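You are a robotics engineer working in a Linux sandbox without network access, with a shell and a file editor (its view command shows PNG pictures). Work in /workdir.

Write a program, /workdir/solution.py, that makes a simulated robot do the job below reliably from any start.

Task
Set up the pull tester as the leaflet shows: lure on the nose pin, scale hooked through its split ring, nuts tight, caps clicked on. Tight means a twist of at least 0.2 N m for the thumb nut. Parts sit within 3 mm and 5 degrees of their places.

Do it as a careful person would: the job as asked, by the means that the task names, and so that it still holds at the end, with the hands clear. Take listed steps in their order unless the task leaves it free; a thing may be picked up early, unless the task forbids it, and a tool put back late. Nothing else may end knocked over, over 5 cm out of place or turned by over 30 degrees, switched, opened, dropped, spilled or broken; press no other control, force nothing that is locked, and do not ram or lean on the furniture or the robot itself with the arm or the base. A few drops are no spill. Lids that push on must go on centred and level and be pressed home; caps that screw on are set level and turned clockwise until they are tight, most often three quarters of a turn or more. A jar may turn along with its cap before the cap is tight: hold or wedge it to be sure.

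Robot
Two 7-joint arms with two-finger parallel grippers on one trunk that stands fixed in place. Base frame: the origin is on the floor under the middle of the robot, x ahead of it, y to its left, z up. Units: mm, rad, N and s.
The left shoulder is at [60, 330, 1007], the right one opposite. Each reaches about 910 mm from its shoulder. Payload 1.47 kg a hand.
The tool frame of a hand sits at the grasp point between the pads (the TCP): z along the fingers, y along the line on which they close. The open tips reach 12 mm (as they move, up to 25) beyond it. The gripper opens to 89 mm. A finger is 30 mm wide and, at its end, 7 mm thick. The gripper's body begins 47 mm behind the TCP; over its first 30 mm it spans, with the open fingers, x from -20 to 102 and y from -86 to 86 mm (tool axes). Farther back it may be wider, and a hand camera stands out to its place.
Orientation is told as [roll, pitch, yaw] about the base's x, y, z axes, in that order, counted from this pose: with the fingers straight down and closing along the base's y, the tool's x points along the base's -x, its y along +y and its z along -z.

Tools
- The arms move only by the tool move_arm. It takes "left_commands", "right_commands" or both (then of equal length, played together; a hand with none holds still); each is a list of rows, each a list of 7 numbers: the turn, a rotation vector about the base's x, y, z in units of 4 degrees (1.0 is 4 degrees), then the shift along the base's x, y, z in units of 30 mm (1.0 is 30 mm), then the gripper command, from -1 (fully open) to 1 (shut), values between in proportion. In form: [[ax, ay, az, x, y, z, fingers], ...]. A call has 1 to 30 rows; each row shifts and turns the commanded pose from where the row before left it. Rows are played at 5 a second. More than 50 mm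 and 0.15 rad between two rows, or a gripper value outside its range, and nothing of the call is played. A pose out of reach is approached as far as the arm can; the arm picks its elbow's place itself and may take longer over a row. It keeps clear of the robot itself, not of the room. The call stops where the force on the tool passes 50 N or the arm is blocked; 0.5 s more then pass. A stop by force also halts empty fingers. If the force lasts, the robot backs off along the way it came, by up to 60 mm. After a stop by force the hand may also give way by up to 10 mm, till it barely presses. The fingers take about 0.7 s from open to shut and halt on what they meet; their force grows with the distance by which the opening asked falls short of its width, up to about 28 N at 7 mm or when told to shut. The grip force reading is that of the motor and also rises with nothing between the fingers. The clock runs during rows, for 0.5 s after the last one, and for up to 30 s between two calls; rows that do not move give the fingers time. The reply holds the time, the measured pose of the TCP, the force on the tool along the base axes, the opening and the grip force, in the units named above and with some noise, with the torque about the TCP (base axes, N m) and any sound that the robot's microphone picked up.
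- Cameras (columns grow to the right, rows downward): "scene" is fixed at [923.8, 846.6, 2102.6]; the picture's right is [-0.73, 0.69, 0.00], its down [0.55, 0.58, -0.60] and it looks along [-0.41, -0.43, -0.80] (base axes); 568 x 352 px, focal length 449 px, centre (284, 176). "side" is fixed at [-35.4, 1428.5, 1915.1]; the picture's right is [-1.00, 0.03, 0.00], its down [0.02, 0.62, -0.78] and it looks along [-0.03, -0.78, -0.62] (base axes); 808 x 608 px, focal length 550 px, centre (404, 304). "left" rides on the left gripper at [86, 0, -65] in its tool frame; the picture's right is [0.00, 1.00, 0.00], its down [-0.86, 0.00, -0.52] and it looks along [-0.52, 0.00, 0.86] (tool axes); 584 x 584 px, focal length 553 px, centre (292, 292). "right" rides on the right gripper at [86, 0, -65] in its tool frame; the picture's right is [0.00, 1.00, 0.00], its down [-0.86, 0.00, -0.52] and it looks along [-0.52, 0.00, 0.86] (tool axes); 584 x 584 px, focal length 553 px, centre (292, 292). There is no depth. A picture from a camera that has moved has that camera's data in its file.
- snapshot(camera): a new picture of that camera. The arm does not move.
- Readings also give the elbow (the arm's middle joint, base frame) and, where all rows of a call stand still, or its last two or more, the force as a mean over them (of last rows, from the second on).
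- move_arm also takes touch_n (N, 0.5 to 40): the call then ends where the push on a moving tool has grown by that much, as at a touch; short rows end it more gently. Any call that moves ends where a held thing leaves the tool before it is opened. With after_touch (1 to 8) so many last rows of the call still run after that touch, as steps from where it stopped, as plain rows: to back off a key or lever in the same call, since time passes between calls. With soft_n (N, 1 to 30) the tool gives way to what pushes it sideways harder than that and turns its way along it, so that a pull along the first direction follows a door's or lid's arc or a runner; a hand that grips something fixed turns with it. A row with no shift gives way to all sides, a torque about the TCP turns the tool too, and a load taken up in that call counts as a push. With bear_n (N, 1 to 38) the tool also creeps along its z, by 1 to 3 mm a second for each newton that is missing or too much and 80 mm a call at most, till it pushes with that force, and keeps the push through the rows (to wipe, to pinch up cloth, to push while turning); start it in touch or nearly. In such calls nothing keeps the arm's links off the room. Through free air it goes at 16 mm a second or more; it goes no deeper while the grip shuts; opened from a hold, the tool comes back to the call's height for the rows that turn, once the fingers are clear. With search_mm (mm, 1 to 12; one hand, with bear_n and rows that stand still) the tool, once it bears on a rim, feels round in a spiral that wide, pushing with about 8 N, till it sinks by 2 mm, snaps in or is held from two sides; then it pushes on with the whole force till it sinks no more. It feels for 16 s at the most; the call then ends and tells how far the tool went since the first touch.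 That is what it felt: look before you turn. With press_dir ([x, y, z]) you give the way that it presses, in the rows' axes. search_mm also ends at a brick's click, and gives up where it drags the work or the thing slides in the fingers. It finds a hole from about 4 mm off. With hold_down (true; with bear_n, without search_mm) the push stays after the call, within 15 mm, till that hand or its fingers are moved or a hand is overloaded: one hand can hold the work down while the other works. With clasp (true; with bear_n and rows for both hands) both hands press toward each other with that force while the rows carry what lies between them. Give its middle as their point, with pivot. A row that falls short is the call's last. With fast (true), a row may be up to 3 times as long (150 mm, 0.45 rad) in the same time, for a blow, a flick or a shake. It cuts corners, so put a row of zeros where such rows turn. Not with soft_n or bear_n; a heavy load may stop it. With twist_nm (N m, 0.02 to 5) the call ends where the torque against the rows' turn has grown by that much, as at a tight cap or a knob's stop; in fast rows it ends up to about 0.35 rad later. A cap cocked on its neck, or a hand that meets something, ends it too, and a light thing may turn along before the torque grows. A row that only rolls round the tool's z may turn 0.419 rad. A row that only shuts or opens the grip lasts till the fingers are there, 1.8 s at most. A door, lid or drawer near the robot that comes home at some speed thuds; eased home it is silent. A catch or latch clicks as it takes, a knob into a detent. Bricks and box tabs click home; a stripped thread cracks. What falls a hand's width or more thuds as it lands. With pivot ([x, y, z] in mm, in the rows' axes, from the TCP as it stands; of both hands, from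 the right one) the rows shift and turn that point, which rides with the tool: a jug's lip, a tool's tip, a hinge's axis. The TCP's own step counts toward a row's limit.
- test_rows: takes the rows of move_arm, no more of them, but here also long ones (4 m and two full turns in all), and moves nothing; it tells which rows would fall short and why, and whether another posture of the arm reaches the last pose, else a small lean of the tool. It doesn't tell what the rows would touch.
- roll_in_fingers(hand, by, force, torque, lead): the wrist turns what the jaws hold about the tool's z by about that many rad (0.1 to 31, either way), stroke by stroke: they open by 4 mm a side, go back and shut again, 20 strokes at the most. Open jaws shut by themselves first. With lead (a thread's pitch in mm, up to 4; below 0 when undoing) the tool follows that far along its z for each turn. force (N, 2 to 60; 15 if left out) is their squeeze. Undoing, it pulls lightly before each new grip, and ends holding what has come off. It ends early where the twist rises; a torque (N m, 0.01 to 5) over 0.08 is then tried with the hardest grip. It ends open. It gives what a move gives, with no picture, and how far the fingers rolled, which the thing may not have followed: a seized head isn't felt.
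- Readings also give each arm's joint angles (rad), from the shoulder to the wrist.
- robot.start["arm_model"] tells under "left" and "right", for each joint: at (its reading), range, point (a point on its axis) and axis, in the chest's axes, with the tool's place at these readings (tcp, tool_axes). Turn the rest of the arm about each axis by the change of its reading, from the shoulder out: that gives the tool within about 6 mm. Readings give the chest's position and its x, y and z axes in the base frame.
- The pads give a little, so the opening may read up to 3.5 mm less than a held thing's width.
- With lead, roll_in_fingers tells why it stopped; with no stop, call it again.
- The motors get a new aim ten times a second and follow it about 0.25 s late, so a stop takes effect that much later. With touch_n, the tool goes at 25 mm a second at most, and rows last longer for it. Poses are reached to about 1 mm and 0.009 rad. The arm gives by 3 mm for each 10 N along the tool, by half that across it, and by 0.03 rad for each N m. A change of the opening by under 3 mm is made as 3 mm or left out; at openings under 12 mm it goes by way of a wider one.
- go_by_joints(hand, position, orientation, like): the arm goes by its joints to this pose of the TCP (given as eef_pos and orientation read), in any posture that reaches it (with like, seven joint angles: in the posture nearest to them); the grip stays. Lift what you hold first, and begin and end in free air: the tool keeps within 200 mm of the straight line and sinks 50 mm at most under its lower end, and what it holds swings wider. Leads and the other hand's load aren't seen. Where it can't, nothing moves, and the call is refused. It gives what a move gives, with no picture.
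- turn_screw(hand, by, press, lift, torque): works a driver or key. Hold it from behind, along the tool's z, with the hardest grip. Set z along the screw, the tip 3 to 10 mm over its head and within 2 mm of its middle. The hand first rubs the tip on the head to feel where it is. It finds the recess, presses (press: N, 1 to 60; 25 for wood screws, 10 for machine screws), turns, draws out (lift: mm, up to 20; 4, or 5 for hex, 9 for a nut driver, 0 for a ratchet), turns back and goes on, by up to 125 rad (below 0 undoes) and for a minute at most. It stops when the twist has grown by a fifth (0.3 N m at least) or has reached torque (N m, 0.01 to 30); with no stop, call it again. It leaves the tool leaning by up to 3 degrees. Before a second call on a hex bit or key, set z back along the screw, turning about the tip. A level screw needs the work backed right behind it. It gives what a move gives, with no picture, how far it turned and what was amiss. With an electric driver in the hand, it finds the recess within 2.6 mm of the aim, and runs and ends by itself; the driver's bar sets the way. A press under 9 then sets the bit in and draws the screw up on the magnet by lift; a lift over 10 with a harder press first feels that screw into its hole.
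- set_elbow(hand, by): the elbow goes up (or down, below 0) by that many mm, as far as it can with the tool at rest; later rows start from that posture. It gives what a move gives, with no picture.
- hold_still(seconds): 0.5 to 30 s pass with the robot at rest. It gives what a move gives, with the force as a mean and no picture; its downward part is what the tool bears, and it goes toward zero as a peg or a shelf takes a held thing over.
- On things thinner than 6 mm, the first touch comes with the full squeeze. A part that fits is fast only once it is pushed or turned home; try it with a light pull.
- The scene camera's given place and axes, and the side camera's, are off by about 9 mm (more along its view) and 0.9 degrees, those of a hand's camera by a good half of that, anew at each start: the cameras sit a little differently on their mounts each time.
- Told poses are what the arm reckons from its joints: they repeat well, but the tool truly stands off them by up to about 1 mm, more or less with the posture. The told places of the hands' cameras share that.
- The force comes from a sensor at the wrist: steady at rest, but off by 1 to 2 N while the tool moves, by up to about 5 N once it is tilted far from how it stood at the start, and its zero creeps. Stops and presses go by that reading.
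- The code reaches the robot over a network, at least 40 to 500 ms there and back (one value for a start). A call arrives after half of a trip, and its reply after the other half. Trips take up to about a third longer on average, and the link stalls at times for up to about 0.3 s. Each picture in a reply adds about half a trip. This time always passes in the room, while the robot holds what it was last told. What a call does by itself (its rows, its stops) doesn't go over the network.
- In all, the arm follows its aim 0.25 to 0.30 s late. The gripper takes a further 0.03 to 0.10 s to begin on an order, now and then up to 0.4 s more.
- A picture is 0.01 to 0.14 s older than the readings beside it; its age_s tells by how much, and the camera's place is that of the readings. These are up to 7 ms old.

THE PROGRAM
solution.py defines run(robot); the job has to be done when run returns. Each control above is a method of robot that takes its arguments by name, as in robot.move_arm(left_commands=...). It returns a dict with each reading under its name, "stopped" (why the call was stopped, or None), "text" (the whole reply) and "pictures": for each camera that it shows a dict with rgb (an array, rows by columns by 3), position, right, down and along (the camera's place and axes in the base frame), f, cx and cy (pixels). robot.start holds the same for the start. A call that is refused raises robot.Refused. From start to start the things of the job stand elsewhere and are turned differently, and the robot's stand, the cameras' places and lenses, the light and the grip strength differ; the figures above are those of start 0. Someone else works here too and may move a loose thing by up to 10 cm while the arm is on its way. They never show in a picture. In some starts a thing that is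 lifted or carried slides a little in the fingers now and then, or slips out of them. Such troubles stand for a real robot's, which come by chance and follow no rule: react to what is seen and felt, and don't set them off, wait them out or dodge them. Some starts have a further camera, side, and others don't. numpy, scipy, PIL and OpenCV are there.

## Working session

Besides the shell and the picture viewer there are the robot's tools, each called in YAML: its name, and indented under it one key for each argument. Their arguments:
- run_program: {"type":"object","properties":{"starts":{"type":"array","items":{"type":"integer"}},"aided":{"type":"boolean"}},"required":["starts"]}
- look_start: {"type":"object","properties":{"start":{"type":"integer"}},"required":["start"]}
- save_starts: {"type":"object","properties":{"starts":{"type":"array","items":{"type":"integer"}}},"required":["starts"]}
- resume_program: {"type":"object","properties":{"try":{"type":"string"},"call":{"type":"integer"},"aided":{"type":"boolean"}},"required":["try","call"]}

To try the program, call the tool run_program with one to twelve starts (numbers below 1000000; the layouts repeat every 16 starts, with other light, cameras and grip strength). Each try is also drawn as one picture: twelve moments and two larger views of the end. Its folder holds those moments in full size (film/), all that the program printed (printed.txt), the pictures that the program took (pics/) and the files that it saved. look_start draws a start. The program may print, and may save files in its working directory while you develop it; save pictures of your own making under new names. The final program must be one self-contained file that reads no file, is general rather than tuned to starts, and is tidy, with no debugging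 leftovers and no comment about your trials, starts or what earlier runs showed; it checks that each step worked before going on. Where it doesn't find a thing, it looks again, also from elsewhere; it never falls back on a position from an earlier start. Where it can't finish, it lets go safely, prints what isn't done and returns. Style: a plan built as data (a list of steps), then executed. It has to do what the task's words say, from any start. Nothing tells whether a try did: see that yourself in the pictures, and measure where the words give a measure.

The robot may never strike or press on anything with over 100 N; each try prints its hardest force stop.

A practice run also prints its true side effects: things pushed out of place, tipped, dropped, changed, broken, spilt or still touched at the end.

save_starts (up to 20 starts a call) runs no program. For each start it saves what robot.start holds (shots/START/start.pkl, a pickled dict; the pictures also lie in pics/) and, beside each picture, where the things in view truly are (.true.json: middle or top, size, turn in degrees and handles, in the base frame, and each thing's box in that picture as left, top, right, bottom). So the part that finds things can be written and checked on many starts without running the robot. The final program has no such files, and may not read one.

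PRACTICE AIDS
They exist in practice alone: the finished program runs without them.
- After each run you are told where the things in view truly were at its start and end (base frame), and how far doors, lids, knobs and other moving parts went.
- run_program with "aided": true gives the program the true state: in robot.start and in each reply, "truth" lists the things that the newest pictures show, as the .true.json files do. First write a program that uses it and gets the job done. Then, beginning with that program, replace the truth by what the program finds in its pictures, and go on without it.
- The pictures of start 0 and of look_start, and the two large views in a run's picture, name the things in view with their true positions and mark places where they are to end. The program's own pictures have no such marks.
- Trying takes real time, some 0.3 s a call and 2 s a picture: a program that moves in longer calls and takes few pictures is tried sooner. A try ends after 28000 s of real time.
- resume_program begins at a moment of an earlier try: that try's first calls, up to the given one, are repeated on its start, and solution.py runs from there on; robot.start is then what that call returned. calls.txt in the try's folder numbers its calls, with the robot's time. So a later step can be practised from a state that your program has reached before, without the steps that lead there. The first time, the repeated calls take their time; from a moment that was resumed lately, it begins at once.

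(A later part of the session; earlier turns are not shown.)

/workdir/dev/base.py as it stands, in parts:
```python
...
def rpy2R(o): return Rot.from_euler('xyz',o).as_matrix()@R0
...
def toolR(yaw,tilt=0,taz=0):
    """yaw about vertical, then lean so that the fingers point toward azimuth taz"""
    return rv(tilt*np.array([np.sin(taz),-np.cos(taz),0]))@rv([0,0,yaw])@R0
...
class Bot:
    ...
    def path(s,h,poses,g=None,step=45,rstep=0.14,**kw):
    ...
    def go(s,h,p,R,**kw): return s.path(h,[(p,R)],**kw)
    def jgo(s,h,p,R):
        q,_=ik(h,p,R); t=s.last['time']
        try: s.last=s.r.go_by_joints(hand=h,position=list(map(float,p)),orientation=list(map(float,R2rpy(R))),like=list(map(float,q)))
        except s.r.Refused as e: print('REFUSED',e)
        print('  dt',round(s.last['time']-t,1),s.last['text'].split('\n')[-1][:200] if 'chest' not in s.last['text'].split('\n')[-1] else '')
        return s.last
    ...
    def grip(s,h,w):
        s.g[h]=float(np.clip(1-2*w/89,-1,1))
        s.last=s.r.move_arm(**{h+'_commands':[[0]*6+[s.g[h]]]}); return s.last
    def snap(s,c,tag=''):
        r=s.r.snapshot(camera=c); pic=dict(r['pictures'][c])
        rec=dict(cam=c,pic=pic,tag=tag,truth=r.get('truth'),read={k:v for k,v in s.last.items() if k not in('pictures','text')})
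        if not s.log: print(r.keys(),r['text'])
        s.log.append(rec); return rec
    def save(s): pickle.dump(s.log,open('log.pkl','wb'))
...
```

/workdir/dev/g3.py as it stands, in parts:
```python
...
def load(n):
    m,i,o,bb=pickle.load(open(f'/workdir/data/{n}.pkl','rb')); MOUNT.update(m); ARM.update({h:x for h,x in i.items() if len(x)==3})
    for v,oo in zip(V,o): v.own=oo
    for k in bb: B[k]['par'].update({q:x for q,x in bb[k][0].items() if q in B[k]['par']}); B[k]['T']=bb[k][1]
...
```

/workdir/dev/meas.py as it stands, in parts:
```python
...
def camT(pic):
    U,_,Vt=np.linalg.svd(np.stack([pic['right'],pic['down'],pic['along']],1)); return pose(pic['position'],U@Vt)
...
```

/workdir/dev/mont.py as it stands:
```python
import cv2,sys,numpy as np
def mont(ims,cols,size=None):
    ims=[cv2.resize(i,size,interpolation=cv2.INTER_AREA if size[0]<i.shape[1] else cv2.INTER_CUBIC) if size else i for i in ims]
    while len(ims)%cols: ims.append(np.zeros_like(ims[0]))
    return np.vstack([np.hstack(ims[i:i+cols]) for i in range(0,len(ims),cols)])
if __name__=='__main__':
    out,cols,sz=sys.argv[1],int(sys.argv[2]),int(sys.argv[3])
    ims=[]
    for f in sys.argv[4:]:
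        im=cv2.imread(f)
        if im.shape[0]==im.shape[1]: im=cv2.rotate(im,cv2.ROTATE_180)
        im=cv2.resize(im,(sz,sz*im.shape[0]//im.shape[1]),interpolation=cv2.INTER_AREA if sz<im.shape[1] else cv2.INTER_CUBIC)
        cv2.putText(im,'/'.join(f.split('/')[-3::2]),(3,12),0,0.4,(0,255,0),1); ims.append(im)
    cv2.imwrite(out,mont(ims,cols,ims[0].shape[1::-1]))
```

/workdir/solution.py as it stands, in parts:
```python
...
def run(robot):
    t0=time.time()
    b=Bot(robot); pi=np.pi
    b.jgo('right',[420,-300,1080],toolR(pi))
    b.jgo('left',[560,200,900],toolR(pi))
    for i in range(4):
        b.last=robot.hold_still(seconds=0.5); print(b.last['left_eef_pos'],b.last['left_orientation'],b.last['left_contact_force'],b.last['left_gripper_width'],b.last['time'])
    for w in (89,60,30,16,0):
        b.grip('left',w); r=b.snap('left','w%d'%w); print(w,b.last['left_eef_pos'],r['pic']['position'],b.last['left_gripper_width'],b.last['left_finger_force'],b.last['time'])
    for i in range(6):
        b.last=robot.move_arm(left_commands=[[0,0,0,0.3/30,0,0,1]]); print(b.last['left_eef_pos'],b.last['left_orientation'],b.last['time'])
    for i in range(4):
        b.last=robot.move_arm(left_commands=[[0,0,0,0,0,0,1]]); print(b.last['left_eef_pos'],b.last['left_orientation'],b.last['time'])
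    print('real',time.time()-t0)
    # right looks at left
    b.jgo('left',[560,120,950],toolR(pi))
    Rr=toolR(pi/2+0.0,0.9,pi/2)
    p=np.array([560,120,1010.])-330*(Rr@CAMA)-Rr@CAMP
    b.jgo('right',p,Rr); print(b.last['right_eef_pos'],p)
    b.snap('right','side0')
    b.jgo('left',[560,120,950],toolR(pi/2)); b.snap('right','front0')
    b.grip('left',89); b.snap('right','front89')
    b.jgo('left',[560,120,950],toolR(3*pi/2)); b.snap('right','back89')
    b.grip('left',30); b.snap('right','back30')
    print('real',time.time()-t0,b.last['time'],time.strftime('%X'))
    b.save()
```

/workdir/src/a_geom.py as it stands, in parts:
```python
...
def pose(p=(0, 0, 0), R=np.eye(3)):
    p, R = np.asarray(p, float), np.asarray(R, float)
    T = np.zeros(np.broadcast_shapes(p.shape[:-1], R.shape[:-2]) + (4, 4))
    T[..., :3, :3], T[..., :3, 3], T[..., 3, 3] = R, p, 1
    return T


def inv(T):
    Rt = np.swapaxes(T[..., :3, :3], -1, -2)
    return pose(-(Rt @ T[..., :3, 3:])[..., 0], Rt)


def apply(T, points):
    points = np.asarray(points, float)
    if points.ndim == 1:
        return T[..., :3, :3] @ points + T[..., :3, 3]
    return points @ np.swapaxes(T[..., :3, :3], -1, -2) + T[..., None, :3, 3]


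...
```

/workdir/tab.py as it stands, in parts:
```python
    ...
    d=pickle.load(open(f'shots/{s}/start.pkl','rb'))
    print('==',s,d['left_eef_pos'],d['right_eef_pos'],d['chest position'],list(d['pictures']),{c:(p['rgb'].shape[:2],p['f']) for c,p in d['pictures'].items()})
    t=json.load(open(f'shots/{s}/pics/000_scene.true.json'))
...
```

View /workdir/start0/pics/000_scene.png

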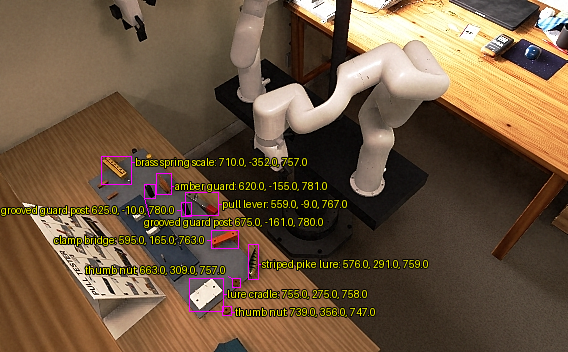

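```bash
cd /workdir && cat dev/g3.py dev/g7.py dev/meas.py; python3 - <<'E'
import pickle,sys,cv2,numpy as np
sys.path.insert(0,'dev')
from mont import mont
L=pickle.load(open('runs/007_start5/log.pkl','rb'))
print([r['tag'] for r in L])
ims=[r['pic']['rgb'][...,::-1].copy() for r in L]
cv2.imwrite('pics/f1.png',mont([ims[i] for i in (0,2,4,5,6,7,8,9)],4,(440,440)))
E
```

```text
from g1 import *
def bed(a,b,h,sy,sx,sr,sr2,sh,st,ny,nr,nh,nr2,nh2,kx,k1,k2,ko,ki,kh,d1,d2,dw,da,di,dh,dh2,px,py,pr,ph,qx,qy,qr,qh):
    s=Shape().box((-a,a),(-b,b),(-h,0),'blue',0.3)
    for i in(-1,1):
        s.lathe((i*sx,sy,0),[(0,sr),(st,sr)],'steel',rims=()).lathe((i*sx,sy,0),[(st,sr2),(sh-1,sr2),(sh,sr2-0.8)],'steel',rims=(-1,))
    s.lathe((0,ny,0),[(0,nr),(nh,nr)],'steel').lathe((0,ny,0),[(nh,nr2),(nh2,nr2)],'steel')
    for y in(k1,k2):
        for i in(-1,1):
            s.box((kx-ko,kx+ko),(y+i*ki,y+i*ko),(0,kh),'steel').box((kx+i*ki,kx+i*ko),(y-ki,y+ki),(0,kh),'steel')
    for y in(d1,d2):
        s.box((-da,da),(y-dw,y+dw),(0,dh),'white')
        for i in(-1,1): s.box((i*di,i*da),(y-dw,y+dw),(dh,dh2),'white')
    s.lathe((px,py,0),[(0,pr),(ph,pr)],'steel').lathe((qx,qy,0),[(0,qr),(qh,qr)],'steel')
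    return s.done()
def board(a,b,h,x,y1,y2,l,w,hh,gx,gy,gi,go,gl,gh):
    s=Shape(3).box((-a,a),(-b,b),(-h,0),'grey',0.3)
    for y in(y1,y2): s.box((x-l,x+l),(y-w,y+w),(0,hh),'wood')
    for i in(-1,1): s.box((gx+i*gi,gx+i*go),(gy-gl,gy+gl),(0,gh),'wood')
    return s.done()
def post(a,h,gw,gd,g0):
    s=Shape().box((-a,a),(gd,a),(0,h),'black').box((-gw,gw),(-a,gd),(0,g0),'black')
    for i in(-1,1): s.box((i*gw,i*a),(-a,gd),(0,h),'black')
    return s.done()
def guard(a,b,h): return Shape().box((-a,a),(-b,b),(0,h),'amber').done()
def nut(r,r2,h0,h,hr,c): return Shape().lathe((0,0,0),[(0,r2),(h0,r2)],'brass').lathe((0,0,0),[(h0,r-c),(h0+c,r),(h-c,r),(h,r-c)],'brass',rims=(0,-1)).hole((0,0,h),hr).done()
def cap(r,h1,h): return Shape().lathe((0,0,0),[(0,r),(h1,r),(h1*.3+h*.7,r*.55),(h,r*.1)],'black',rims=(0,1)).done()
def lever(x0,x1,x2,b,z0,h,gb,gh,bev,hr,px,r1,h1,r2,h2):
    s=Shape().box((x1,x0),(-b,b),(z0,h),'steel').box((x2,x1),(-gb,gb),(0,gh),'red',bevel=bev).hole((0,0,h),hr)
    return s.lathe((px,0,0),[(h,r1),(h1,r1)],'steel').lathe((px,0,0),[(h1,r2),(h2,r2)],'steel').done()
B['bed']=body(bed,dict(a=50,b=180,h=12,sy=107.5,sx=32,sr=2.5,sr2=3,sh=52,st=30,ny=163,nr=4.5,nh=17,nr2=1.5,nh2=29,kx=-36,k1=59,k2=-15,ko=12,ki=9,kh=14,d1=-12,d2=-97,dw=7,da=20.5,di=15.5,dh=20,dh2=28,px=30,py=-132,pr=3.5,ph=28,qx=-38,qy=-119,qr=2.5,qh=14),(705,93,762),free=[])
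B['board']=body(board,dict(a=120,b=350,h=10,x=85,y1=-225,y2=-295,l=20,w=6,hh=12,gx=-75,gy=-125,gi=3,go=11,gl=25,gh=12),(645,70,750),free=[])
Z=lambda d: rot([0,0,np.radians(d)])
B['post']=body(post,dict(a=8,h=60,gw=3,gd=-1,g0=10),(575,90,750),free=[])
B['guard']=body(guard,dict(a=2,b=34.5,h=62),(570,-55,750),free=[])
B['nut']=body(nut,dict(r=12.5,r2=6,h0=3,h=14,hr=3,c=1),(621,347,750),dof=(0,1),free=[])
B['cap']=body(cap,dict(r=9.5,h1=14.5,h=16),(489,-91,740),dof=(0,1),free=[])
B['lever']=body(lever,dict(x0=12,x1=-87,x2=-125,b=9,z0=1,h=11,gb=11,gh=14,bev=3,hr=4,px=-30,r1=6,h1=24,r2=3,h2=42),(660,-176+56.5,750),Z(90),free=[])
def save(n): pickle.dump((MOUNT,ARM,[v.own for v in V],{k:(b['par'],b['T']) for k,b in B.items()}),open(f'/workdir/data/{n}.pkl','wb'))
def load(n):
    m,i,o,bb=pickle.load(open(f'/workdir/data/{n}.pkl','rb')); MOUNT.update(m); ARM.update({h:x for h,x in i.items() if len(x)==3})
    for v,oo in zip(V,o): v.own=oo
    for k in bb: B[k]['par'].update({q:x for q,x in bb[k][0].items() if q in B[k]['par']}); B[k]['T']=bb[k][1]
if __name__=='__main__':
    m,i,o,b=pickle.load(open('/workdir/data/g1.pkl','rb')); MOUNT['left']=m['left']; MOUNT['right']=np.array([0,0,0,0,0,0.])
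    for reach,sig in[(30,12),(25,8),(20,6),(15,4),(10,3)]: solve(V,B,{'mount'},reach,sig,3,reach==10)
    for k in B: B[k]['free']=list(B[k]['par'])
    for reach,sig in[(10,3),(6,2),(6,1.5),(4,1),(3,.7)]: solve(V,B,{'mount','own'},reach,sig,2,reach==3)
    print(np.array([np.r_[v.own[:3],v.own[3:]*1000] for v in V]).std(0))
    save('g3')
    cv2.imwrite('/workdir/pics/m.png',mont([draw(V[i],B,c,110,2) for i,c in[(19,(690,225,780)),(34,(705,-20,775)),(39,(660,-176,765)),(10,(621,347,757)),(50,(540,-70,770)),(27,(575,90,780))]],3))
from g3 import *
def lure(k,ny,nR,nt,ty,tR,tt,**r):
    ys=[-47,-38,-26,-12,2,16,26,36,44,50,53,54.5]
    s=Shape().lathe((0,0,0),[(y,r['r%d'%i]) for i,y in enumerate(ys)],'lure',axes=[EZ*k,EX,EY],rims=())
    return s.ring((0,ny,0),nR,nt).ring((0,ty,0),tR,tt).done()
def scale(a,b,h,bev,ry,rR,rt,rz,hz,hr,y1,y2,z2,y3,z3,y4,z4):
    s=Shape().box((-a,a),(-b,b),(0,h),'brass').ring((0,ry,rz),rR,rt).wire([(0,-b,rz),(0,ry+rR+1,rz)],rt/2)
    return s.wire([(0,b,hz),(0,y1,hz),(0,y2,z2),(0,y3,z3),(0,y4,z4)],hr).done()
load('g4')
B['lure']=body(lure,dict(k=.64,ny=59,nR=4.2,nt=1,ty=-56.5,tR=5.8,tt=1.3,**{'r%d'%i:x for i,x in enumerate([1.5,4.2,7.3,10.3,12.6,13.9,13.7,12,9.3,5.8,3,0.8])}),(600,212,759),free=[])
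# scale: y toward hook, z out of the printed face
R=np.stack([[0,0,1.],-Z(7)[:,0],-Z(7)[:,1]],1); R[:,0]=np.cross(R[:,1],R[:,2])
B['scale']=body(scale,dict(a=14,b=62,h=17,bev=0,ry=-80,rR=8.3,rt=2.4,rz=8.5,hz=8.5,hr=1,y1=95,y2=98.5,z2=6,y3=99.5,z3=-5,y4=98,z4=-9),np.array([671.5,-308.8,754])-R[:,2]*8.5,R,dof=(),free=[])
if __name__=='__main__':
    for k in B: B[k]['free']=[]; B[k]['use']=k in('lure','scale','lever','board','bed','bridge','nut')
    B['scale']['dof']=(1,2,3)
    solve(V,B,{'mount','own'},10,3,4); solve(V,B,{'mount','own'},6,2,4)
    B['lure']['free']=list(B['lure']['par']); B['scale']['free']=[q for q in B['scale']['par'] if q not in('bev','a')]; B['scale']['dof']=(0,1,2,3)
    B['bed']['par'].update(qr=2.5,qy=-118,qx=-38,qh=11); B['bed']['free']=['qr','qx','qy','qh','pr','ph','px','py']
    B['lever']['par'].update(bev=2.5,gb=11,gh=14.5); B['lever']['free']=[q for q in B['lever']['par'] if q not in('z0','x0','h2','bev')]; B['lever']['par']['h2']=42
    for reach,sig in[(6,2),(6,2),(6,1.5),(4,1),(4,1),(4,1),(4,.8),(4,.8),(3,.7)]: solve(V,B,{'mount','own'},reach,sig,2,reach==3)
    save('g7')
    cv2.imwrite('/workdir/pics/m.png',mont([draw(V[i],B,c,150,1.8) for i,c in[(12,(600,212,759)),(15,(600,212,759)),(43,(620,-309,754)),(44,(720,-309,754)),(47,(640,-309,754)),(41,(660,-176,765))]],3))
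import sys; sys.path.insert(0,'/workdir/src'); sys.path.insert(0,'/workdir/dev')
from a_geom import *
import pickle
from base import rpy2R
np.set_printoptions(precision=2,suppress=True,linewidth=160)
L=pickle.load(open('/workdir/data/geo5.pkl','rb'))
def camT(pic):
    U,_,Vt=np.linalg.svd(np.stack([pic['right'],pic['down'],pic['along']],1)); return pose(pic['position'],U@Vt)
if __name__=='__main__':
    for h in('left','right'):
        M=[]
        for r in L:
            if r['cam']==h:
                T=pose(r['read'][h+'_eef_pos'],rpy2R(r['read'][h+'_orientation'])); D=inv(T)@camT(r['pic']); M.append([*D[:3,3],*rotvec(D[:3,:3])*1000])
        print(h,np.mean(M,0),np.std(M,0))
['w89', 'w60', 'w30', 'w16', 'w0', 'side0', 'front0', 'front89', 'back89', 'back30']
```

View /workdir/pics/f1.png

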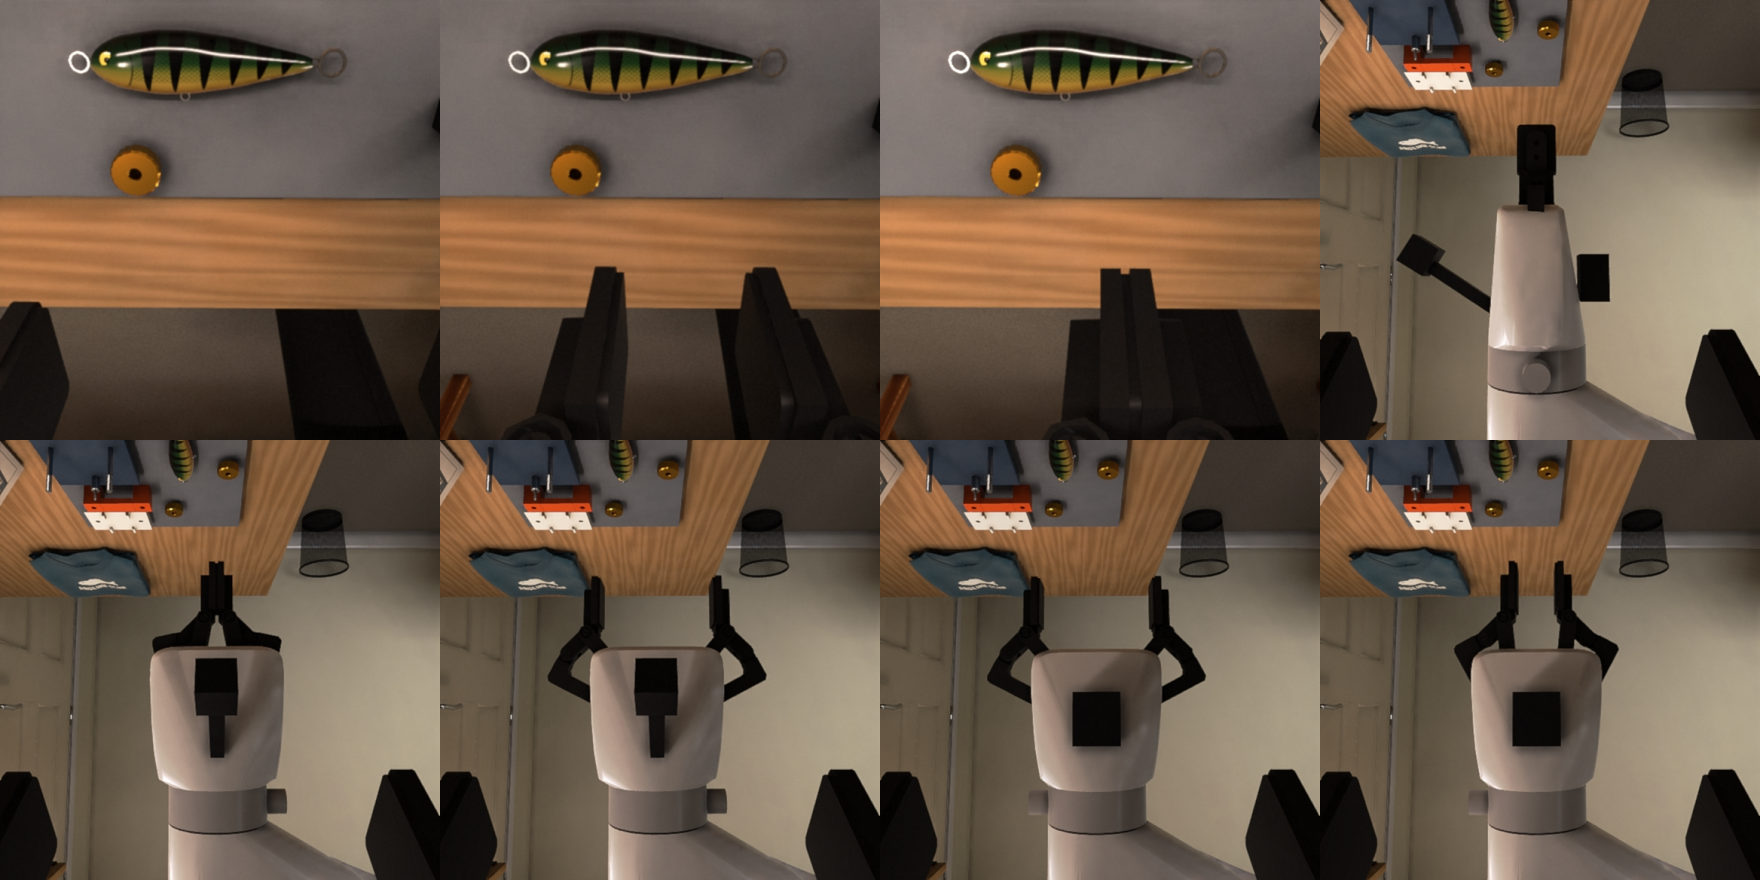

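```bash
cd /workdir && cat > dev/gr.py <<'E'
from meas import *
from mont import mont
L=pickle.load(open('/workdir/runs/007_start5/log.pkl','rb'))
def plane(r,ax,off,ur,zr,ppm=3):
    T=pose(r['read']['left_eef_pos'],rpy2R(r['read']['left_orientation'])); C=camT(r['pic'])
    us=np.arange(*ur,1/ppm); zs=np.arange(*zr,1/ppm); U,Z=np.meshgrid(us,zs)
    P=np.zeros(U.shape+(3,)); P[...,ax]=U; P[...,1-ax]=off; P[...,2]=Z
    Q=apply(inv(C)@T,P.reshape(-1,3)); uv=(Q[:,:2]/Q[:,2:]*r['pic']['f']+291.5).reshape(U.shape+(2,)).astype(np.float32)
    im=cv2.remap(r['pic']['rgb'],uv,None,cv2.INTER_CUBIC)[...,::-1]; im=(255*(im/255.)**.5).astype(np.uint8).copy()
    for u in range(-120,130,20):
        x=int((u-ur[0])*ppm); cv2.line(im,(x,0),(x,2000),(0,255,0),1); cv2.putText(im,str(u),(x+1,10),0,.35,(0,0,255))
    for z in range(-200,50,20):
        y=int((z-zr[0])*ppm); cv2.line(im,(0,y),(2000,y),(0,255,0),1); cv2.putText(im,str(z),(1,y-1),0,.35,(0,0,255))
    return im
ims=[plane(L[5],0,0,(-90,120),(-170,40),2.4),plane(L[6],1,0,(-105,105),(-170,40),2.4),plane(L[8],1,0,(-105,105),(-170,40),2.4),plane(L[9],1,0,(-105,105),(-170,40),2.4)]
cv2.imwrite('/workdir/pics/m.png',mont(ims,4))
E
cd dev && python3 gr.py
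```

```text
(no output)
```

View /workdir/pics/m.png

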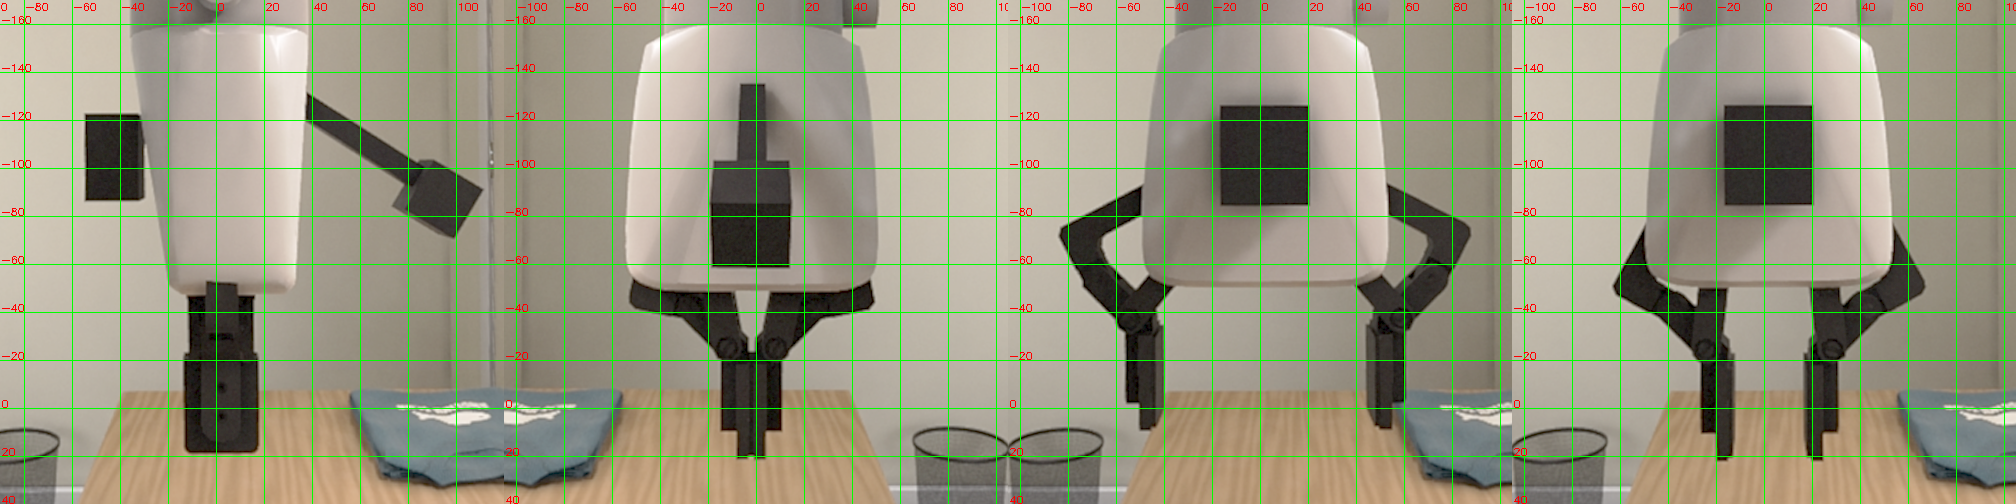

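```bash
cd /workdir; python3 - <<'E'
import json,glob
for s in range(16):
    th={}
    for f in glob.glob(f'shots/{s}/pics/*.true.json'):
        for t in json.load(open(f))['things']:
            th[(t['name'],tuple(t['centre']))]=t
    print('==',s,end=' ')
    for (n,c),t in sorted(th.items()):
        print(n.split()[-2][:3]+n.split()[-1][:4] if 'cap' in n else n.split()[-1][:4],'%d,%d,%d'%c,'y%d'%t['yaw'],('t%d'%t['tilt'] if t['tilt']>1 else ''),end='| ')
    print()
E
cat shots/5/pics/000_scene.true.json | head -c 900
```

```text
== 0 guar 620,-155,781 y-90 | scal 710,-352,757 y-85 t4| brid 595,165,763 y72 | post 625,-10,780 y-90 | post 675,-161,780 y-85 | crad 755,275,758 y-90 | pegcap 585,-317,758 y163 | pivcap 609,-390,748 y109 | leve 559,-9,767 y-166 t16| lure 576,291,759 y-139 | nut 663,309,757 y-102 | nut 739,356,747 y77 | 
== 1 guar 620,-105,781 y-90 | scal 655,-207,758 y-177 t3| brid 667,370,760 y160 t9| post 536,-252,770 y-6 | post 625,40,780 y-90 | crad 755,325,758 y-90 | pegcap 524,-147,748 y60 | pivcap 856,-270,748 y-10 | leve 652,-332,771 y33 t9| bed 755,43,782 y-90 | lure 551,337,753 y31 t14| boar 695,20,751 y-90 | nut 546,6,747 y129 | nut 734,404,747 y-158 | 
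== 2 guar 620,-55,781 y-90 | scal 765,-260,762 y54 t7| brid 574,417,751 y-46 t90| post 625,90,780 y-90 | post 677,-218,780 y-87 | crad 755,375,758 y-90 | pegcap 627,130,758 y131 | pivcap 672,-271,758 y-22 | leve 538,-170,761 y16 | lure 648,291,759 y66 | nut 557,182,747 y117 | nut 565,254,749 y129 t22| 
== 3 guar 620,-155,781 y-90 | scal 780,-285,766 y-90 | brid 563,203,760 y-87 t9| post 536,-218,770 y-26 | post 625,-10,780 y-90 | crad 755,275,758 y-90 | pegcap 880,-298,748 y151 | pivcap 536,-105,748 y-161 | leve 644,-273,771 y130 | lure 532,73,749 y-99 | nut 596,36,757 y-124 | nut 677,275,757 y75 | 
== 4 guar 570,-55,781 y-90 | scal 783,-256,754 y-81 t90| brid 621,485,753 y-71 | post 486,200,770 y39 | post 575,90,780 y-90 | crad 705,375,758 y-90 | pegcap 500,-43,748 y24 | pivcap 614,-93,758 y-37 | leve 476,95,761 y-163 | bed 705,93,782 y-90 | lure 513,381,750 y-87 t16| boar 645,70,751 y-90 | nut 607,401,757 y-12 | nut 759,311,757 y-161 | 
== 5 guar 570,-55,781 y-90 | scal 667,-309,754 y7 t90| brid 690,306,763 y-90 | post 499,28,770 y-18 | post 575,90,780 y-90 | crad 705,375,758 y-90 | pegcap 489,-91,748 y-130 | pivcap 787,-188,748 y-96 | leve 660,-176,771 y0 | lure 600,212,759 y-90 | nut 546,250,757 y-123 | nut 621,347,757 y-103 | 
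== 6 guar 570,-205,781 y-90 | scal 767,-386,761 y-48 t17| brid 592,157,763 y-61 | post 499,-83,770 y17 | post 575,-60,780 y-90 | crad 705,225,758 y-90 | pegcap 657,-454,748 y-171 | pivcap 624,-246,758 y-129 | leve 493,-318,766 y159 t9| bed 705,-57,782 y-90 | lure 540,39,759 y6 | boar 645,-80,751 y-90 | nut 493,-15,747 y-57 | nut 527,95,757 y-174 | 
== 7 guar 570,-105,781 y-90 | scal 684,-336,754 y98 | brid 586,185,763 y121 | post 571,-197,780 y-31 | post 575,40,780 y-90 | crad 705,325,758 y-90 | pegcap 471,-196,748 y-16 | pivcap 478,-117,748 y-86 | leve 485,-296,763 y30 t32| bed 705,43,782 y-90 | lure 543,291,759 y-154 | boar 645,20,751 y-90 | nut 509,118,747 y-133 | nut 631,383,747 y99 | 
== 8 guar 570,-105,781 y-90 | scal 730,-236,766 y-90 | brid 648,462,753 y-95 | post 575,40,780 y-90 | post 671,-329,780 y-172 | crad 705,325,758 y-90 | pegcap 514,35,748 y136 | pivcap 793,-299,748 y82 | leve 660,-227,771 y0 | bed 705,43,782 y-90 | lure 620,143,759 y-95 | boar 645,20,751 y-90 | nut 493,78,747 y56 | nut 572,337,757 y-61 | 
== 9 guar 570,-105,781 y-90 | scal 652,-376,754 y15 t90| brid 537,392,751 y99 t90| post 546,5,780 y-91 | post 575,40,780 y-90 | crad 705,325,758 y-90 | pegcap 623,-135,758 y-47 | pivcap 484,100,748 y15 | leve 555,-209,771 y-94 | lure 520,144,758 y-7 t16| boar 645,20,751 y-90 | nut 619,209,757 y148 | nut 803,270,747 y150 | 
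== 10 guar 570,-305,781 y-90 | scal 809,-500,748 y113 t3| brid 478,110,753 y-166 | post 559,-70,780 y-143 | post 575,-160,780 y-90 | crad 705,125,758 y-90 | pegcap 635,-457,758 y49 | leve 479,-226,761 y-151 | bed 705,-157,782 y-90 | lure 600,-38,759 y-90 | boar 645,-180,751 y-90 | nut 591,212,747 y-46 | nut 753,59,757 y105 | 
== 11 guar 570,-105,781 y-90 | scal 615,-49,758 y87 t3| brid 629,453,753 y158 | post 526,-179,780 y-130 | post 575,40,780 y-90 | crad 705,325,758 y-90 | pegcap 574,-317,758 y-76 | pivcap 559,-223,758 y158 | leve 643,-294,771 y16 | bed 705,43,782 y-90 | lure 494,28,749 y-97 | boar 645,20,751 y-90 | nut 519,383,747 y-167 | nut 559,217,757 y-36 | 
== 12 guar 620,-5,781 y-90 | scal 821,-219,761 y124 t6| brid 650,468,760 y164 t9| post 555,-264,748 y37 t90| post 625,140,780 y-90 | crad 755,425,758 y-90 | pegcap 531,20,748 y45 | pivcap 666,162,758 y-84 | leve 698,-124,771 y-25 | bed 755,143,782 y-90 | lure 595,281,759 y58 | boar 695,120,751 y-90 | nut 558,445,747 y137 | nut 560,116,747 y-47 | 
== 13 guar 570,-205,781 y-90 | scal 654,-445,751 y178 t23| brid 690,156,763 y-90 | post 575,-60,780 y-90 | post 600,-167,780 y33 | crad 705,225,758 y-90 | pivcap 511,-172,749 y92 t90| leve 625,-323,771 y50 | bed 705,-57,782 y-90 | lure 496,43,752 y-17 t6| boar 645,-80,751 y-90 | nut 517,-51,751 y-101 t47| nut 555,260,757 y-77 | 
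== 14 guar 570,-105,781 y-90 | scal 678,-330,755 y-58 t9| brid 552,181,763 y68 | post 575,40,780 y-90 | post 607,-32,780 y126 | crad 705,325,758 y-90 | pegcap 795,-162,748 y-8 t180| pivcap 477,-126,749 y-106 t90| leve 518,-288,770 y-61 t8| bed 705,43,782 y-90 | lure 507,324,752 y-57 t15| boar 645,20,751 y-90 | nut 570,414,747 y-88 | nut 616,91,757 y-149 | 
== 15 guar 620,-55,781 y-90 | scal 790,-244,764 y93 t7| brid 604,223,763 y-174 | post 625,90,780 y-90 | post 675,39,780 y-142 | crad 755,375,758 y-90 | pegcap 533,60,748 y92 | pivcap 638,-273,758 y-44 | leve 710,-177,771 y0 | lure 650,212,759 y-90 | boar 695,70,751 y-90 | nut 526,151,747 y-173 | nut 635,450,747 y-63 | 
{"time_s": 0.0, "things": [{"name": "lure cradle", "centre": [705.0, 375.0, 758.0], "size": [56.0, 88.0, 17.0], "yaw": -90.0, "tilt": 0, "foot_top_z": [750.0, 767.0], "box": [254, 300, 283, 332]}, {"name": "striped pike lure", "centre": [600.0, 212.0, 759.0], "size": [127.0, 28.0, 18.0], "yaw": -90.0, "tilt": 0, "foot_top_z": [750.0, 768.0], "box": [241, 252, 266, 274]}, {"name": "clamp bridge", "centre": [690.0, 306.0, 763.0], "size": [22.0, 86.0, 27.0], "yaw": -90.0, "tilt": 0, "foot_top_z": [750.0, 776.0], "box": [246, 286, 267, 311]}, {"name": "pull lever", "centre": [660.0, -176.0, 771.0], "size": [22.0, 137.0, 42.0], "yaw": 0.0, "tilt": 0, "foot_top_z": [750.0, 792.0], "box": [160, 205, 186, 228]}, {"name": "brass spring scale", "centre": [667.0, -309.0, 754.0], "size": [189.0, 28.0, 27.0], "yaw": 7.0, "tilt": 90, "foot_top_z": [740.0, 768.0], "box": [134, 184, 168, 217]}, {"name":
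```

```bash
cd /workdir && cat > dev/p1.py <<'E'
def tip(w): return -30+math.sqrt(3025-(w/2-9)**2)
def say(b,h,tag):
    r=b.last; extra=[l for l in r['text'].split('\n') if not any(l.startswith(k) for k in('left_','right_','chest','time'))]
    print(tag,r['time'],r[h+'_eef_pos'],r[h+'_orientation'],'F',r[h+'_contact_force'],'M',r[h+'_ft_torque'],'w',r[h+'_gripper_width'],r[h+'_finger_force'],' / '.join(extra)[:300])
def pick(b,h,p,R,wopen,w,tag):
    p=np.array(p,float); b.jgo(h,[p[0],p[1],900],R); b.grip(h,wopen); b.go(h,p+[0,0,15],R); b.go(h,p,R,touch_n=8); b.grip(h,w); say(b,h,tag+' grip')
    b.go(h,[p[0],p[1],900],R); say(b,h,tag+' up')
def still(b,h,n=3,**kw):
    b.last=b.r.move_arm(**{h+'_commands':[[0]*6+[b.g[h]]]*n},**kw)
def put(b,h,p,R,above,wopen,tag,rel=True):
    p=np.array(p,float); b.jgo(h,[p[0],p[1],900],R); b.go(h,p+[0,0,above],R); say(b,h,tag+' hover'); b.snap(h,tag)
    b.go(h,p-[0,0,3],R,touch_n=4,step=5); say(b,h,tag+' touch')
    if b.pose(h)[0][2]>p[2]+3 and rel:
        still(b,h,bear_n=8,search_mm=4); say(b,h,tag+' search'); 
        q=b.pose(h)[0]; q[2]=p[2]-3; b.go(h,q,R,touch_n=6,step=5); say(b,h,tag+' touch2')
    b.snap(h,tag+'2')
    if rel:
        b.grip(h,wopen); q=b.pose(h)[0]; b.go(h,[q[0],q[1],900],R)
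def run(robot):
    b=Bot(robot); pi=np.pi; h='left'
    R=toolR(pi)
    pick(b,h,[705,375,752+tip(56)],R,68,0,'cradle'); put(b,h,[705,200,764+tip(56)],R,58,66,'cradle')
    R2=toolR(pi/2)
    pick(b,h,[600,215,755.5+tip(27)],R2,44,0,'lure'); put(b,h,[705,200,779.5+tip(27)],R2,45,33,'lure')
    pick(b,h,[690,306,769+tip(22)],R,36,0,'bridge'); put(b,h,[705,200,793+tip(22)],R,46,34,'bridge')
    pick(b,h,[621,347,753+tip(26)],R,40,0,'nut'); put(b,h,[673,200,803+tip(26)],R,20,34,'nut',rel=False)
    for k in range(3):
        for i in range(2):
            b.last=robot.move_arm(left_commands=[[0,0,-3,0,0,0,1]]*5,bear_n=4,twist_nm=0.3); say(b,h,'turn')
        b.snap(h,'t%d'%k)
        b.grip(h,34); p,_=b.pose(h); b.go(h,p,R); b.grip(h,0); say(b,h,'regrip')
    b.save()
    for i in range(4):
        b.last=robot.roll_in_fingers(hand=h,by=12.5,lead=2,torque=0.3); say(b,h,'roll'); b.snap(h,'r%d'%i)
    b.save()
    p,Rn=b.pose(h); b.g[h]=0; b.go(h,p+[0,0,60],Rn)
E
cat dev/base.py dev/p1.py > solution.py
```

```text
(no output)
```

run_program:
  starts: [5]
  aided: true

```text
start 5: the program ran to its end; ended at 334 s after 81 calls; force stops 0; side effects: none; picture: runs/008_start5/film.png
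truly, at the start (base frame, mm): lure cradle middle [705.0, 375.0, 758.0], turned -90.0 degrees; striped pike lure middle [600.0, 212.0, 759.0], turned -90.0 degrees; clamp bridge middle [690.0, 306.0, 763.0], turned -90.0 degrees; pull lever middle [660.0, -176.0, 771.0], turned 0.0 degrees; brass spring scale middle [667.0, -309.0, 754.0], turned 7.0 degrees; grooved guard post middle [575.0, 90.0, 780.0], turned -90.0 degrees; grooved guard post middle [499.0, 28.0, 770.0], turned -18.0 degrees; amber guard middle [570.0, -55.0, 781.0], turned -90.0 degrees; thumb nut middle [621.0, 347.0, 757.0], turned -103.0 degrees; thumb nut middle [546.0, 250.0, 757.0], turned -123.0 degrees; pivot cap middle [787.0, -188.0, 748.0], turned -96.0 degrees; peg cap middle [489.0, -91.0, 748.0], turned -130.0 degrees
truly, at the end (base frame, mm): lure cradle middle [705.0, 200.0, 772.0], turned -90.0 degrees; striped pike lure middle [704.0, 196.0, 785.0], turned -90.0 degrees; clamp bridge middle [704.0, 200.0, 789.0], turned -90.0 degrees; pull lever middle [660.0, -177.0, 771.0], turned 0.0 degrees; brass spring scale middle [667.0, -309.0, 754.0], turned 7.0 degrees; grooved guard post middle [575.0, 90.0, 780.0], turned -90.0 degrees; grooved guard post middle [499.0, 28.0, 770.0], turned -18.0 degrees; amber guard middle [570.0, -55.0, 781.0], turned -90.0 degrees; thumb nut middle [672.0, 200.0, 809.0], turned -158.0 degrees; thumb nut middle [546.0, 250.0, 757.0], turned -123.0 degrees; pivot cap middle [787.0, -188.0, 748.0], turned -96.0 degrees; peg cap middle [489.0, -91.0, 748.0], turned -130.0 degrees; pull tester bed middle [705.0, 93.0, 782.0], turned -90.0 degrees; tester board middle [645.0, 70.0, 751.0], turned -90.0 degrees; pull tester leaflet middle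 [905.0, 61.0, 873.0], turned -87.0 degrees
3] M [0.0, 0.1, 0.0] w 24.9 27.3 left joints allow a turn about the tool's z of: [3.665, -3.142] / stopped in row 5 (left hand): the force on the tool changed by as much as was asked; the commanded pose now lies on the row's line, as far along as the tool got
turn 101.3 [672.3, 199.9, 835.6] [0.0, 0.0, 2.093] F [-1.4, 0.7, 3.0] M [0.02, 0.13, 0.02] w 24.9 28.3 left joints allow a turn about the tool's z of: [2.618, -4.189]
turn 103.3 [671.8, 199.9, 835.4] [0.0, 0.002, 1.042] F [-3.2, 0.1, 3.1] M [-0.04, 0.12, 0.03] w 24.9 27.7 left joints allow a turn about the tool's z of: [1.571, -5.236]
regrip 111.0 [673.2, 200.5, 833.5] [0.002, 0.0, -3.136] F [0.0, 1.2, 0.2] M [0.04, 0.04, -0.01] w 25.5 27.9 left joints allow a turn about the tool's z of: [3.665, -3.142]
turn 113.1 [672.7, 199.3, 833.5] [0.004, 0.002, 2.094] F [-1.8, 1.5, 4.0] M [0.08, 0.17, 0.03] w 25.5 28.1 left joints allow a turn about the tool's z of: [2.618, -4.189]
turn 115.0 [671.6, 199.3, 833.2] [0.006, 0.0, 1.045] F [-3.6, 1.0, 2.8] M [0.03, 0.03, 0.03] w 25.5 27.7 left joints allow a turn about the tool's z of: [1.571, -5.236]
regrip 122.6 [672.7, 200.1, 831.6] [-0.003, -0.002, -3.133] F [0.1, 1.5, 0.5] M [0.03, 0.03, -0.01] w 25.5 27.4 left joints allow a turn about the tool's z of: [3.665, -3.142]
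turn 124.5 [672.4, 199.6, 831.4] [-0.004, -0.002, 2.102] F [-2.1, 2.0, 4.2] M [0.02, 0.11, 0.03] w 25.5 27.8 left joints allow a turn about the tool's z of: [2.618, -4.189]
turn 126.4 [672.0, 199.9, 831.1] [-0.002, -0.002, 1.049] F [-3.1, 1.4, 3.2] M [-0.03, 0.17, 0.03] w 25.5 27.7 left joints allow a turn about the tool's z of: [1.571, -5.236]
regrip 134.0 [672.7, 200.5, 828.7] [0.004, 0.002, -3.131] F [0.4, 1.5, 0.1] M [0.01, 0.04, 0.01] w 24.4 27.1 left joints allow a turn about the tool's z of: [3.665, -3.142]
roll 174.9 [671.9, 200.2, 827.4] [0.002, 0.0, 0.064] F [0.5, 0.4, -0.1] M [-0.06, 0.06, 0.01] w 37.5 0.1 fingers rolled: 12.497 / strokes: 5
roll 225.6 [672.0, 200.1, 827.5] [-0.002, -0.003, 0.124] F [0.8, 0.2, -0.2] M [-0.05, 0.12, 0.0] w 37.5 0.0 fingers rolled: 12.497 / strokes: 5
roll 270.0 [672.6, 200.2, 827.5] [-0.002, -0.002, 2.698] F [0.6, 0.1, -0.6] M [-0.02, 0.08, 0.0] w 38.1 0.0 fingers rolled: 6.685 / strokes: 5 / stopped: the twist at the wrist rose to the torque asked for
roll 332.2 [672.8, 201.4, 827.3] [0.0, -0.002, -2.196] F [0.4, 0.4, -0.3] M [-0.06, 0.05, 0.0] w 38.1 0.1 fingers rolled: 4.433 / strokes: 8 / stopped: the twist at the wrist rose to the torque asked for
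```

```bash
cd /workdir && sed "s/left joints allow[^]]*\]//" runs/008_start5/printed.txt | grep -v "^  dt" | cut -c1-260 | sed -n 3,24p; python3 - <<'E'
import pickle,sys,cv2,numpy as np
sys.path.insert(0,'dev')
from mont import mont
L=pickle.load(open('runs/008_start5/log.pkl','rb'))
print([r['tag'] for r in L])
ims=[r['pic']['rgb'][::-1,::-1,::-1].copy() for r in L]
cv2.imwrite('pics/m.png',mont([ims[i] for i in (0,1,2,3,4,5,6,14)],4,(440,440)))
E
```

```text
cradle hover 16.4 [705.3, 198.1, 844.1] [0.0, 0.0, 3.14] F [0.5, 0.3, -1.3] M [-0.04, 0.07, 0.0] w 56.0 27.8 
dict_keys(['stopped', 'text', 'taken', 'truth', 'pictures']) taken
cradle touch 18.4 [705.5, 198.3, 839.0] [0.0, -0.002, 3.14] F [0.6, 0.1, -0.2] M [-0.01, 0.11, -0.01] w 56.0 27.7  / stopped in row 3 (left hand): the force on the tool changed by as much as was asked; the commanded pose now lies on the row's line, as far alon
cradle search 26.7 [706.1, 200.8, 788.8] [0.0, 0.005, 3.137] F [0.1, 0.2, 0.2] M [-0.06, 0.0, 0.0] w 56.0 28.1  / the left tool went since the first touch: [0.2, 2.6, -50.1] / stopped in row 3 (left hand): it sank and bears again, or is held from two sides; th
cradle touch2 28.1 [706.0, 200.7, 788.8] [0.0, 0.005, 3.137] F [0.1, 0.1, 0.1] M [-0.03, 0.03, -0.01] w 56.0 27.9  / stopped in row 2 (left hand): the force on the tool changed by as much as was asked; the commanded pose now lies on the row's line, as far alon
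lure grip 40.9 [599.4, 215.1, 780.8] [-0.002, 0.005, 1.571] F [0.5, 0.2, -0.3] M [-0.02, 0.08, 0.0] w 27.7 28.0 
lure up 42.4 [600.2, 215.2, 899.0] [0.0, -0.002, 1.578] F [0.5, 0.4, -0.5] M [-0.07, 0.08, 0.0] w 27.7 27.8 
lure hover 45.6 [705.3, 199.8, 850.2] [-0.002, 0.0, 1.569] F [0.6, 0.5, 0.1] M [-0.07, 0.09, 0.0] w 27.7 27.8 
lure touch 49.2 [705.4, 199.7, 806.3] [0.0, -0.002, 1.569] F [0.5, 0.2, 0.2] M [-0.01, 0.08, 0.0] w 27.7 27.9  / stopped in row 10 (left hand): the force on the tool changed by as much as was asked; the commanded pose now lies on the row's line, as far along a
bridge grip 61.2 [690.4, 306.3, 793.9] [0.002, -0.002, 3.14] F [0.3, 0.3, -0.1] M [0.0, 0.05, 0.01] w 22.1 27.9 
bridge up 63.5 [689.8, 306.0, 899.0] [-0.003, 0.002, -3.133] F [0.3, 0.4, -0.4] M [-0.05, 0.05, 0.01] w 22.1 28.4 
bridge hover 67.5 [705.6, 197.8, 865.7] [-0.001, 0.0, 3.14] F [0.4, 0.4, -1.0] M [-0.04, 0.06, 0.0] w 22.1 27.7 
bridge touch 69.9 [705.7, 198.4, 857.9] [-0.001, 0.0, 3.14] F [0.5, -0.1, 0.1] M [0.01, 0.12, -0.01] w 22.1 27.6  / stopped in row 4 (left hand): the force on the tool changed by as much as was asked; the commanded pose now lies on the row's line, as far along
bridge search 77.4 [705.2, 201.1, 820.1] [0.009, 0.0, -3.134] F [0.1, 0.3, -0.1] M [-0.04, 0.15, 0.0] w 22.1 28.2  / the left tool went since the first touch: [-0.9, 2.8, -37.9] / stopped in row 3 (left hand): it sank and bears again, or is held from two sides
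bridge touch2 78.9 [705.2, 201.0, 819.8] [0.008, 0.0, -3.138] F [0.0, 0.3, -0.5] M [-0.04, 0.01, 0.0] w 22.1 27.8  / stopped in row 2 (left hand): the force on the tool changed by as much as was asked; the commanded pose now lies on the row's line, as far alon
nut grip 91.8 [621.3, 347.0, 777.4] [-0.002, 0.005, -3.138] F [0.4, 0.5, -0.4] M [-0.09, 0.08, 0.0] w 25.2 28.0 
nut up 93.6 [621.1, 347.1, 900.4] [-0.002, 0.0, -3.138] F [0.3, 0.1, -0.5] M [-0.01, 0.04, -0.01] w 25.2 27.1 
nut hover 96.5 [672.9, 201.3, 848.9] [-0.002, 0.002, -3.138] F [0.3, 0.1, 0.0] M [-0.04, 0.01, 0.0] w 24.9 28.0 
nut touch 98.9 [672.6, 200.4, 835.8] [0.0, 0.002, 3.136] F [0.9, 0.2, 0.3] M [0.0, 0.1, 0.0] w 24.9 27.3  / stopped in row 5 (left hand): the force on the tool changed by as much as was asked; the commanded pose now lies on the row's line, as far along as the 
turn 101.3 [672.3, 199.9, 835.6] [0.0, 0.0, 2.093] F [-1.4, 0.7, 3.0] M [0.02, 0.13, 0.02] w 24.9 28.3 
turn 103.3 [671.8, 199.9, 835.4] [0.0, 0.002, 1.042] F [-3.2, 0.1, 3.1] M [-0.04, 0.12, 0.03] w 24.9 27.7 
regrip 111.0 [673.2, 200.5, 833.5] [0.002, 0.0, -3.136] F [0.0, 1.2, 0.2] M [0.04, 0.04, -0.01] w 25.5 27.9 
['cradle', 'cradle2', 'lure', 'lure2', 'bridge', 'bridge2', 'nut', 'nut2', 't0', 't1', 't2', 'r0', 'r1', 'r2', 'r3']
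```

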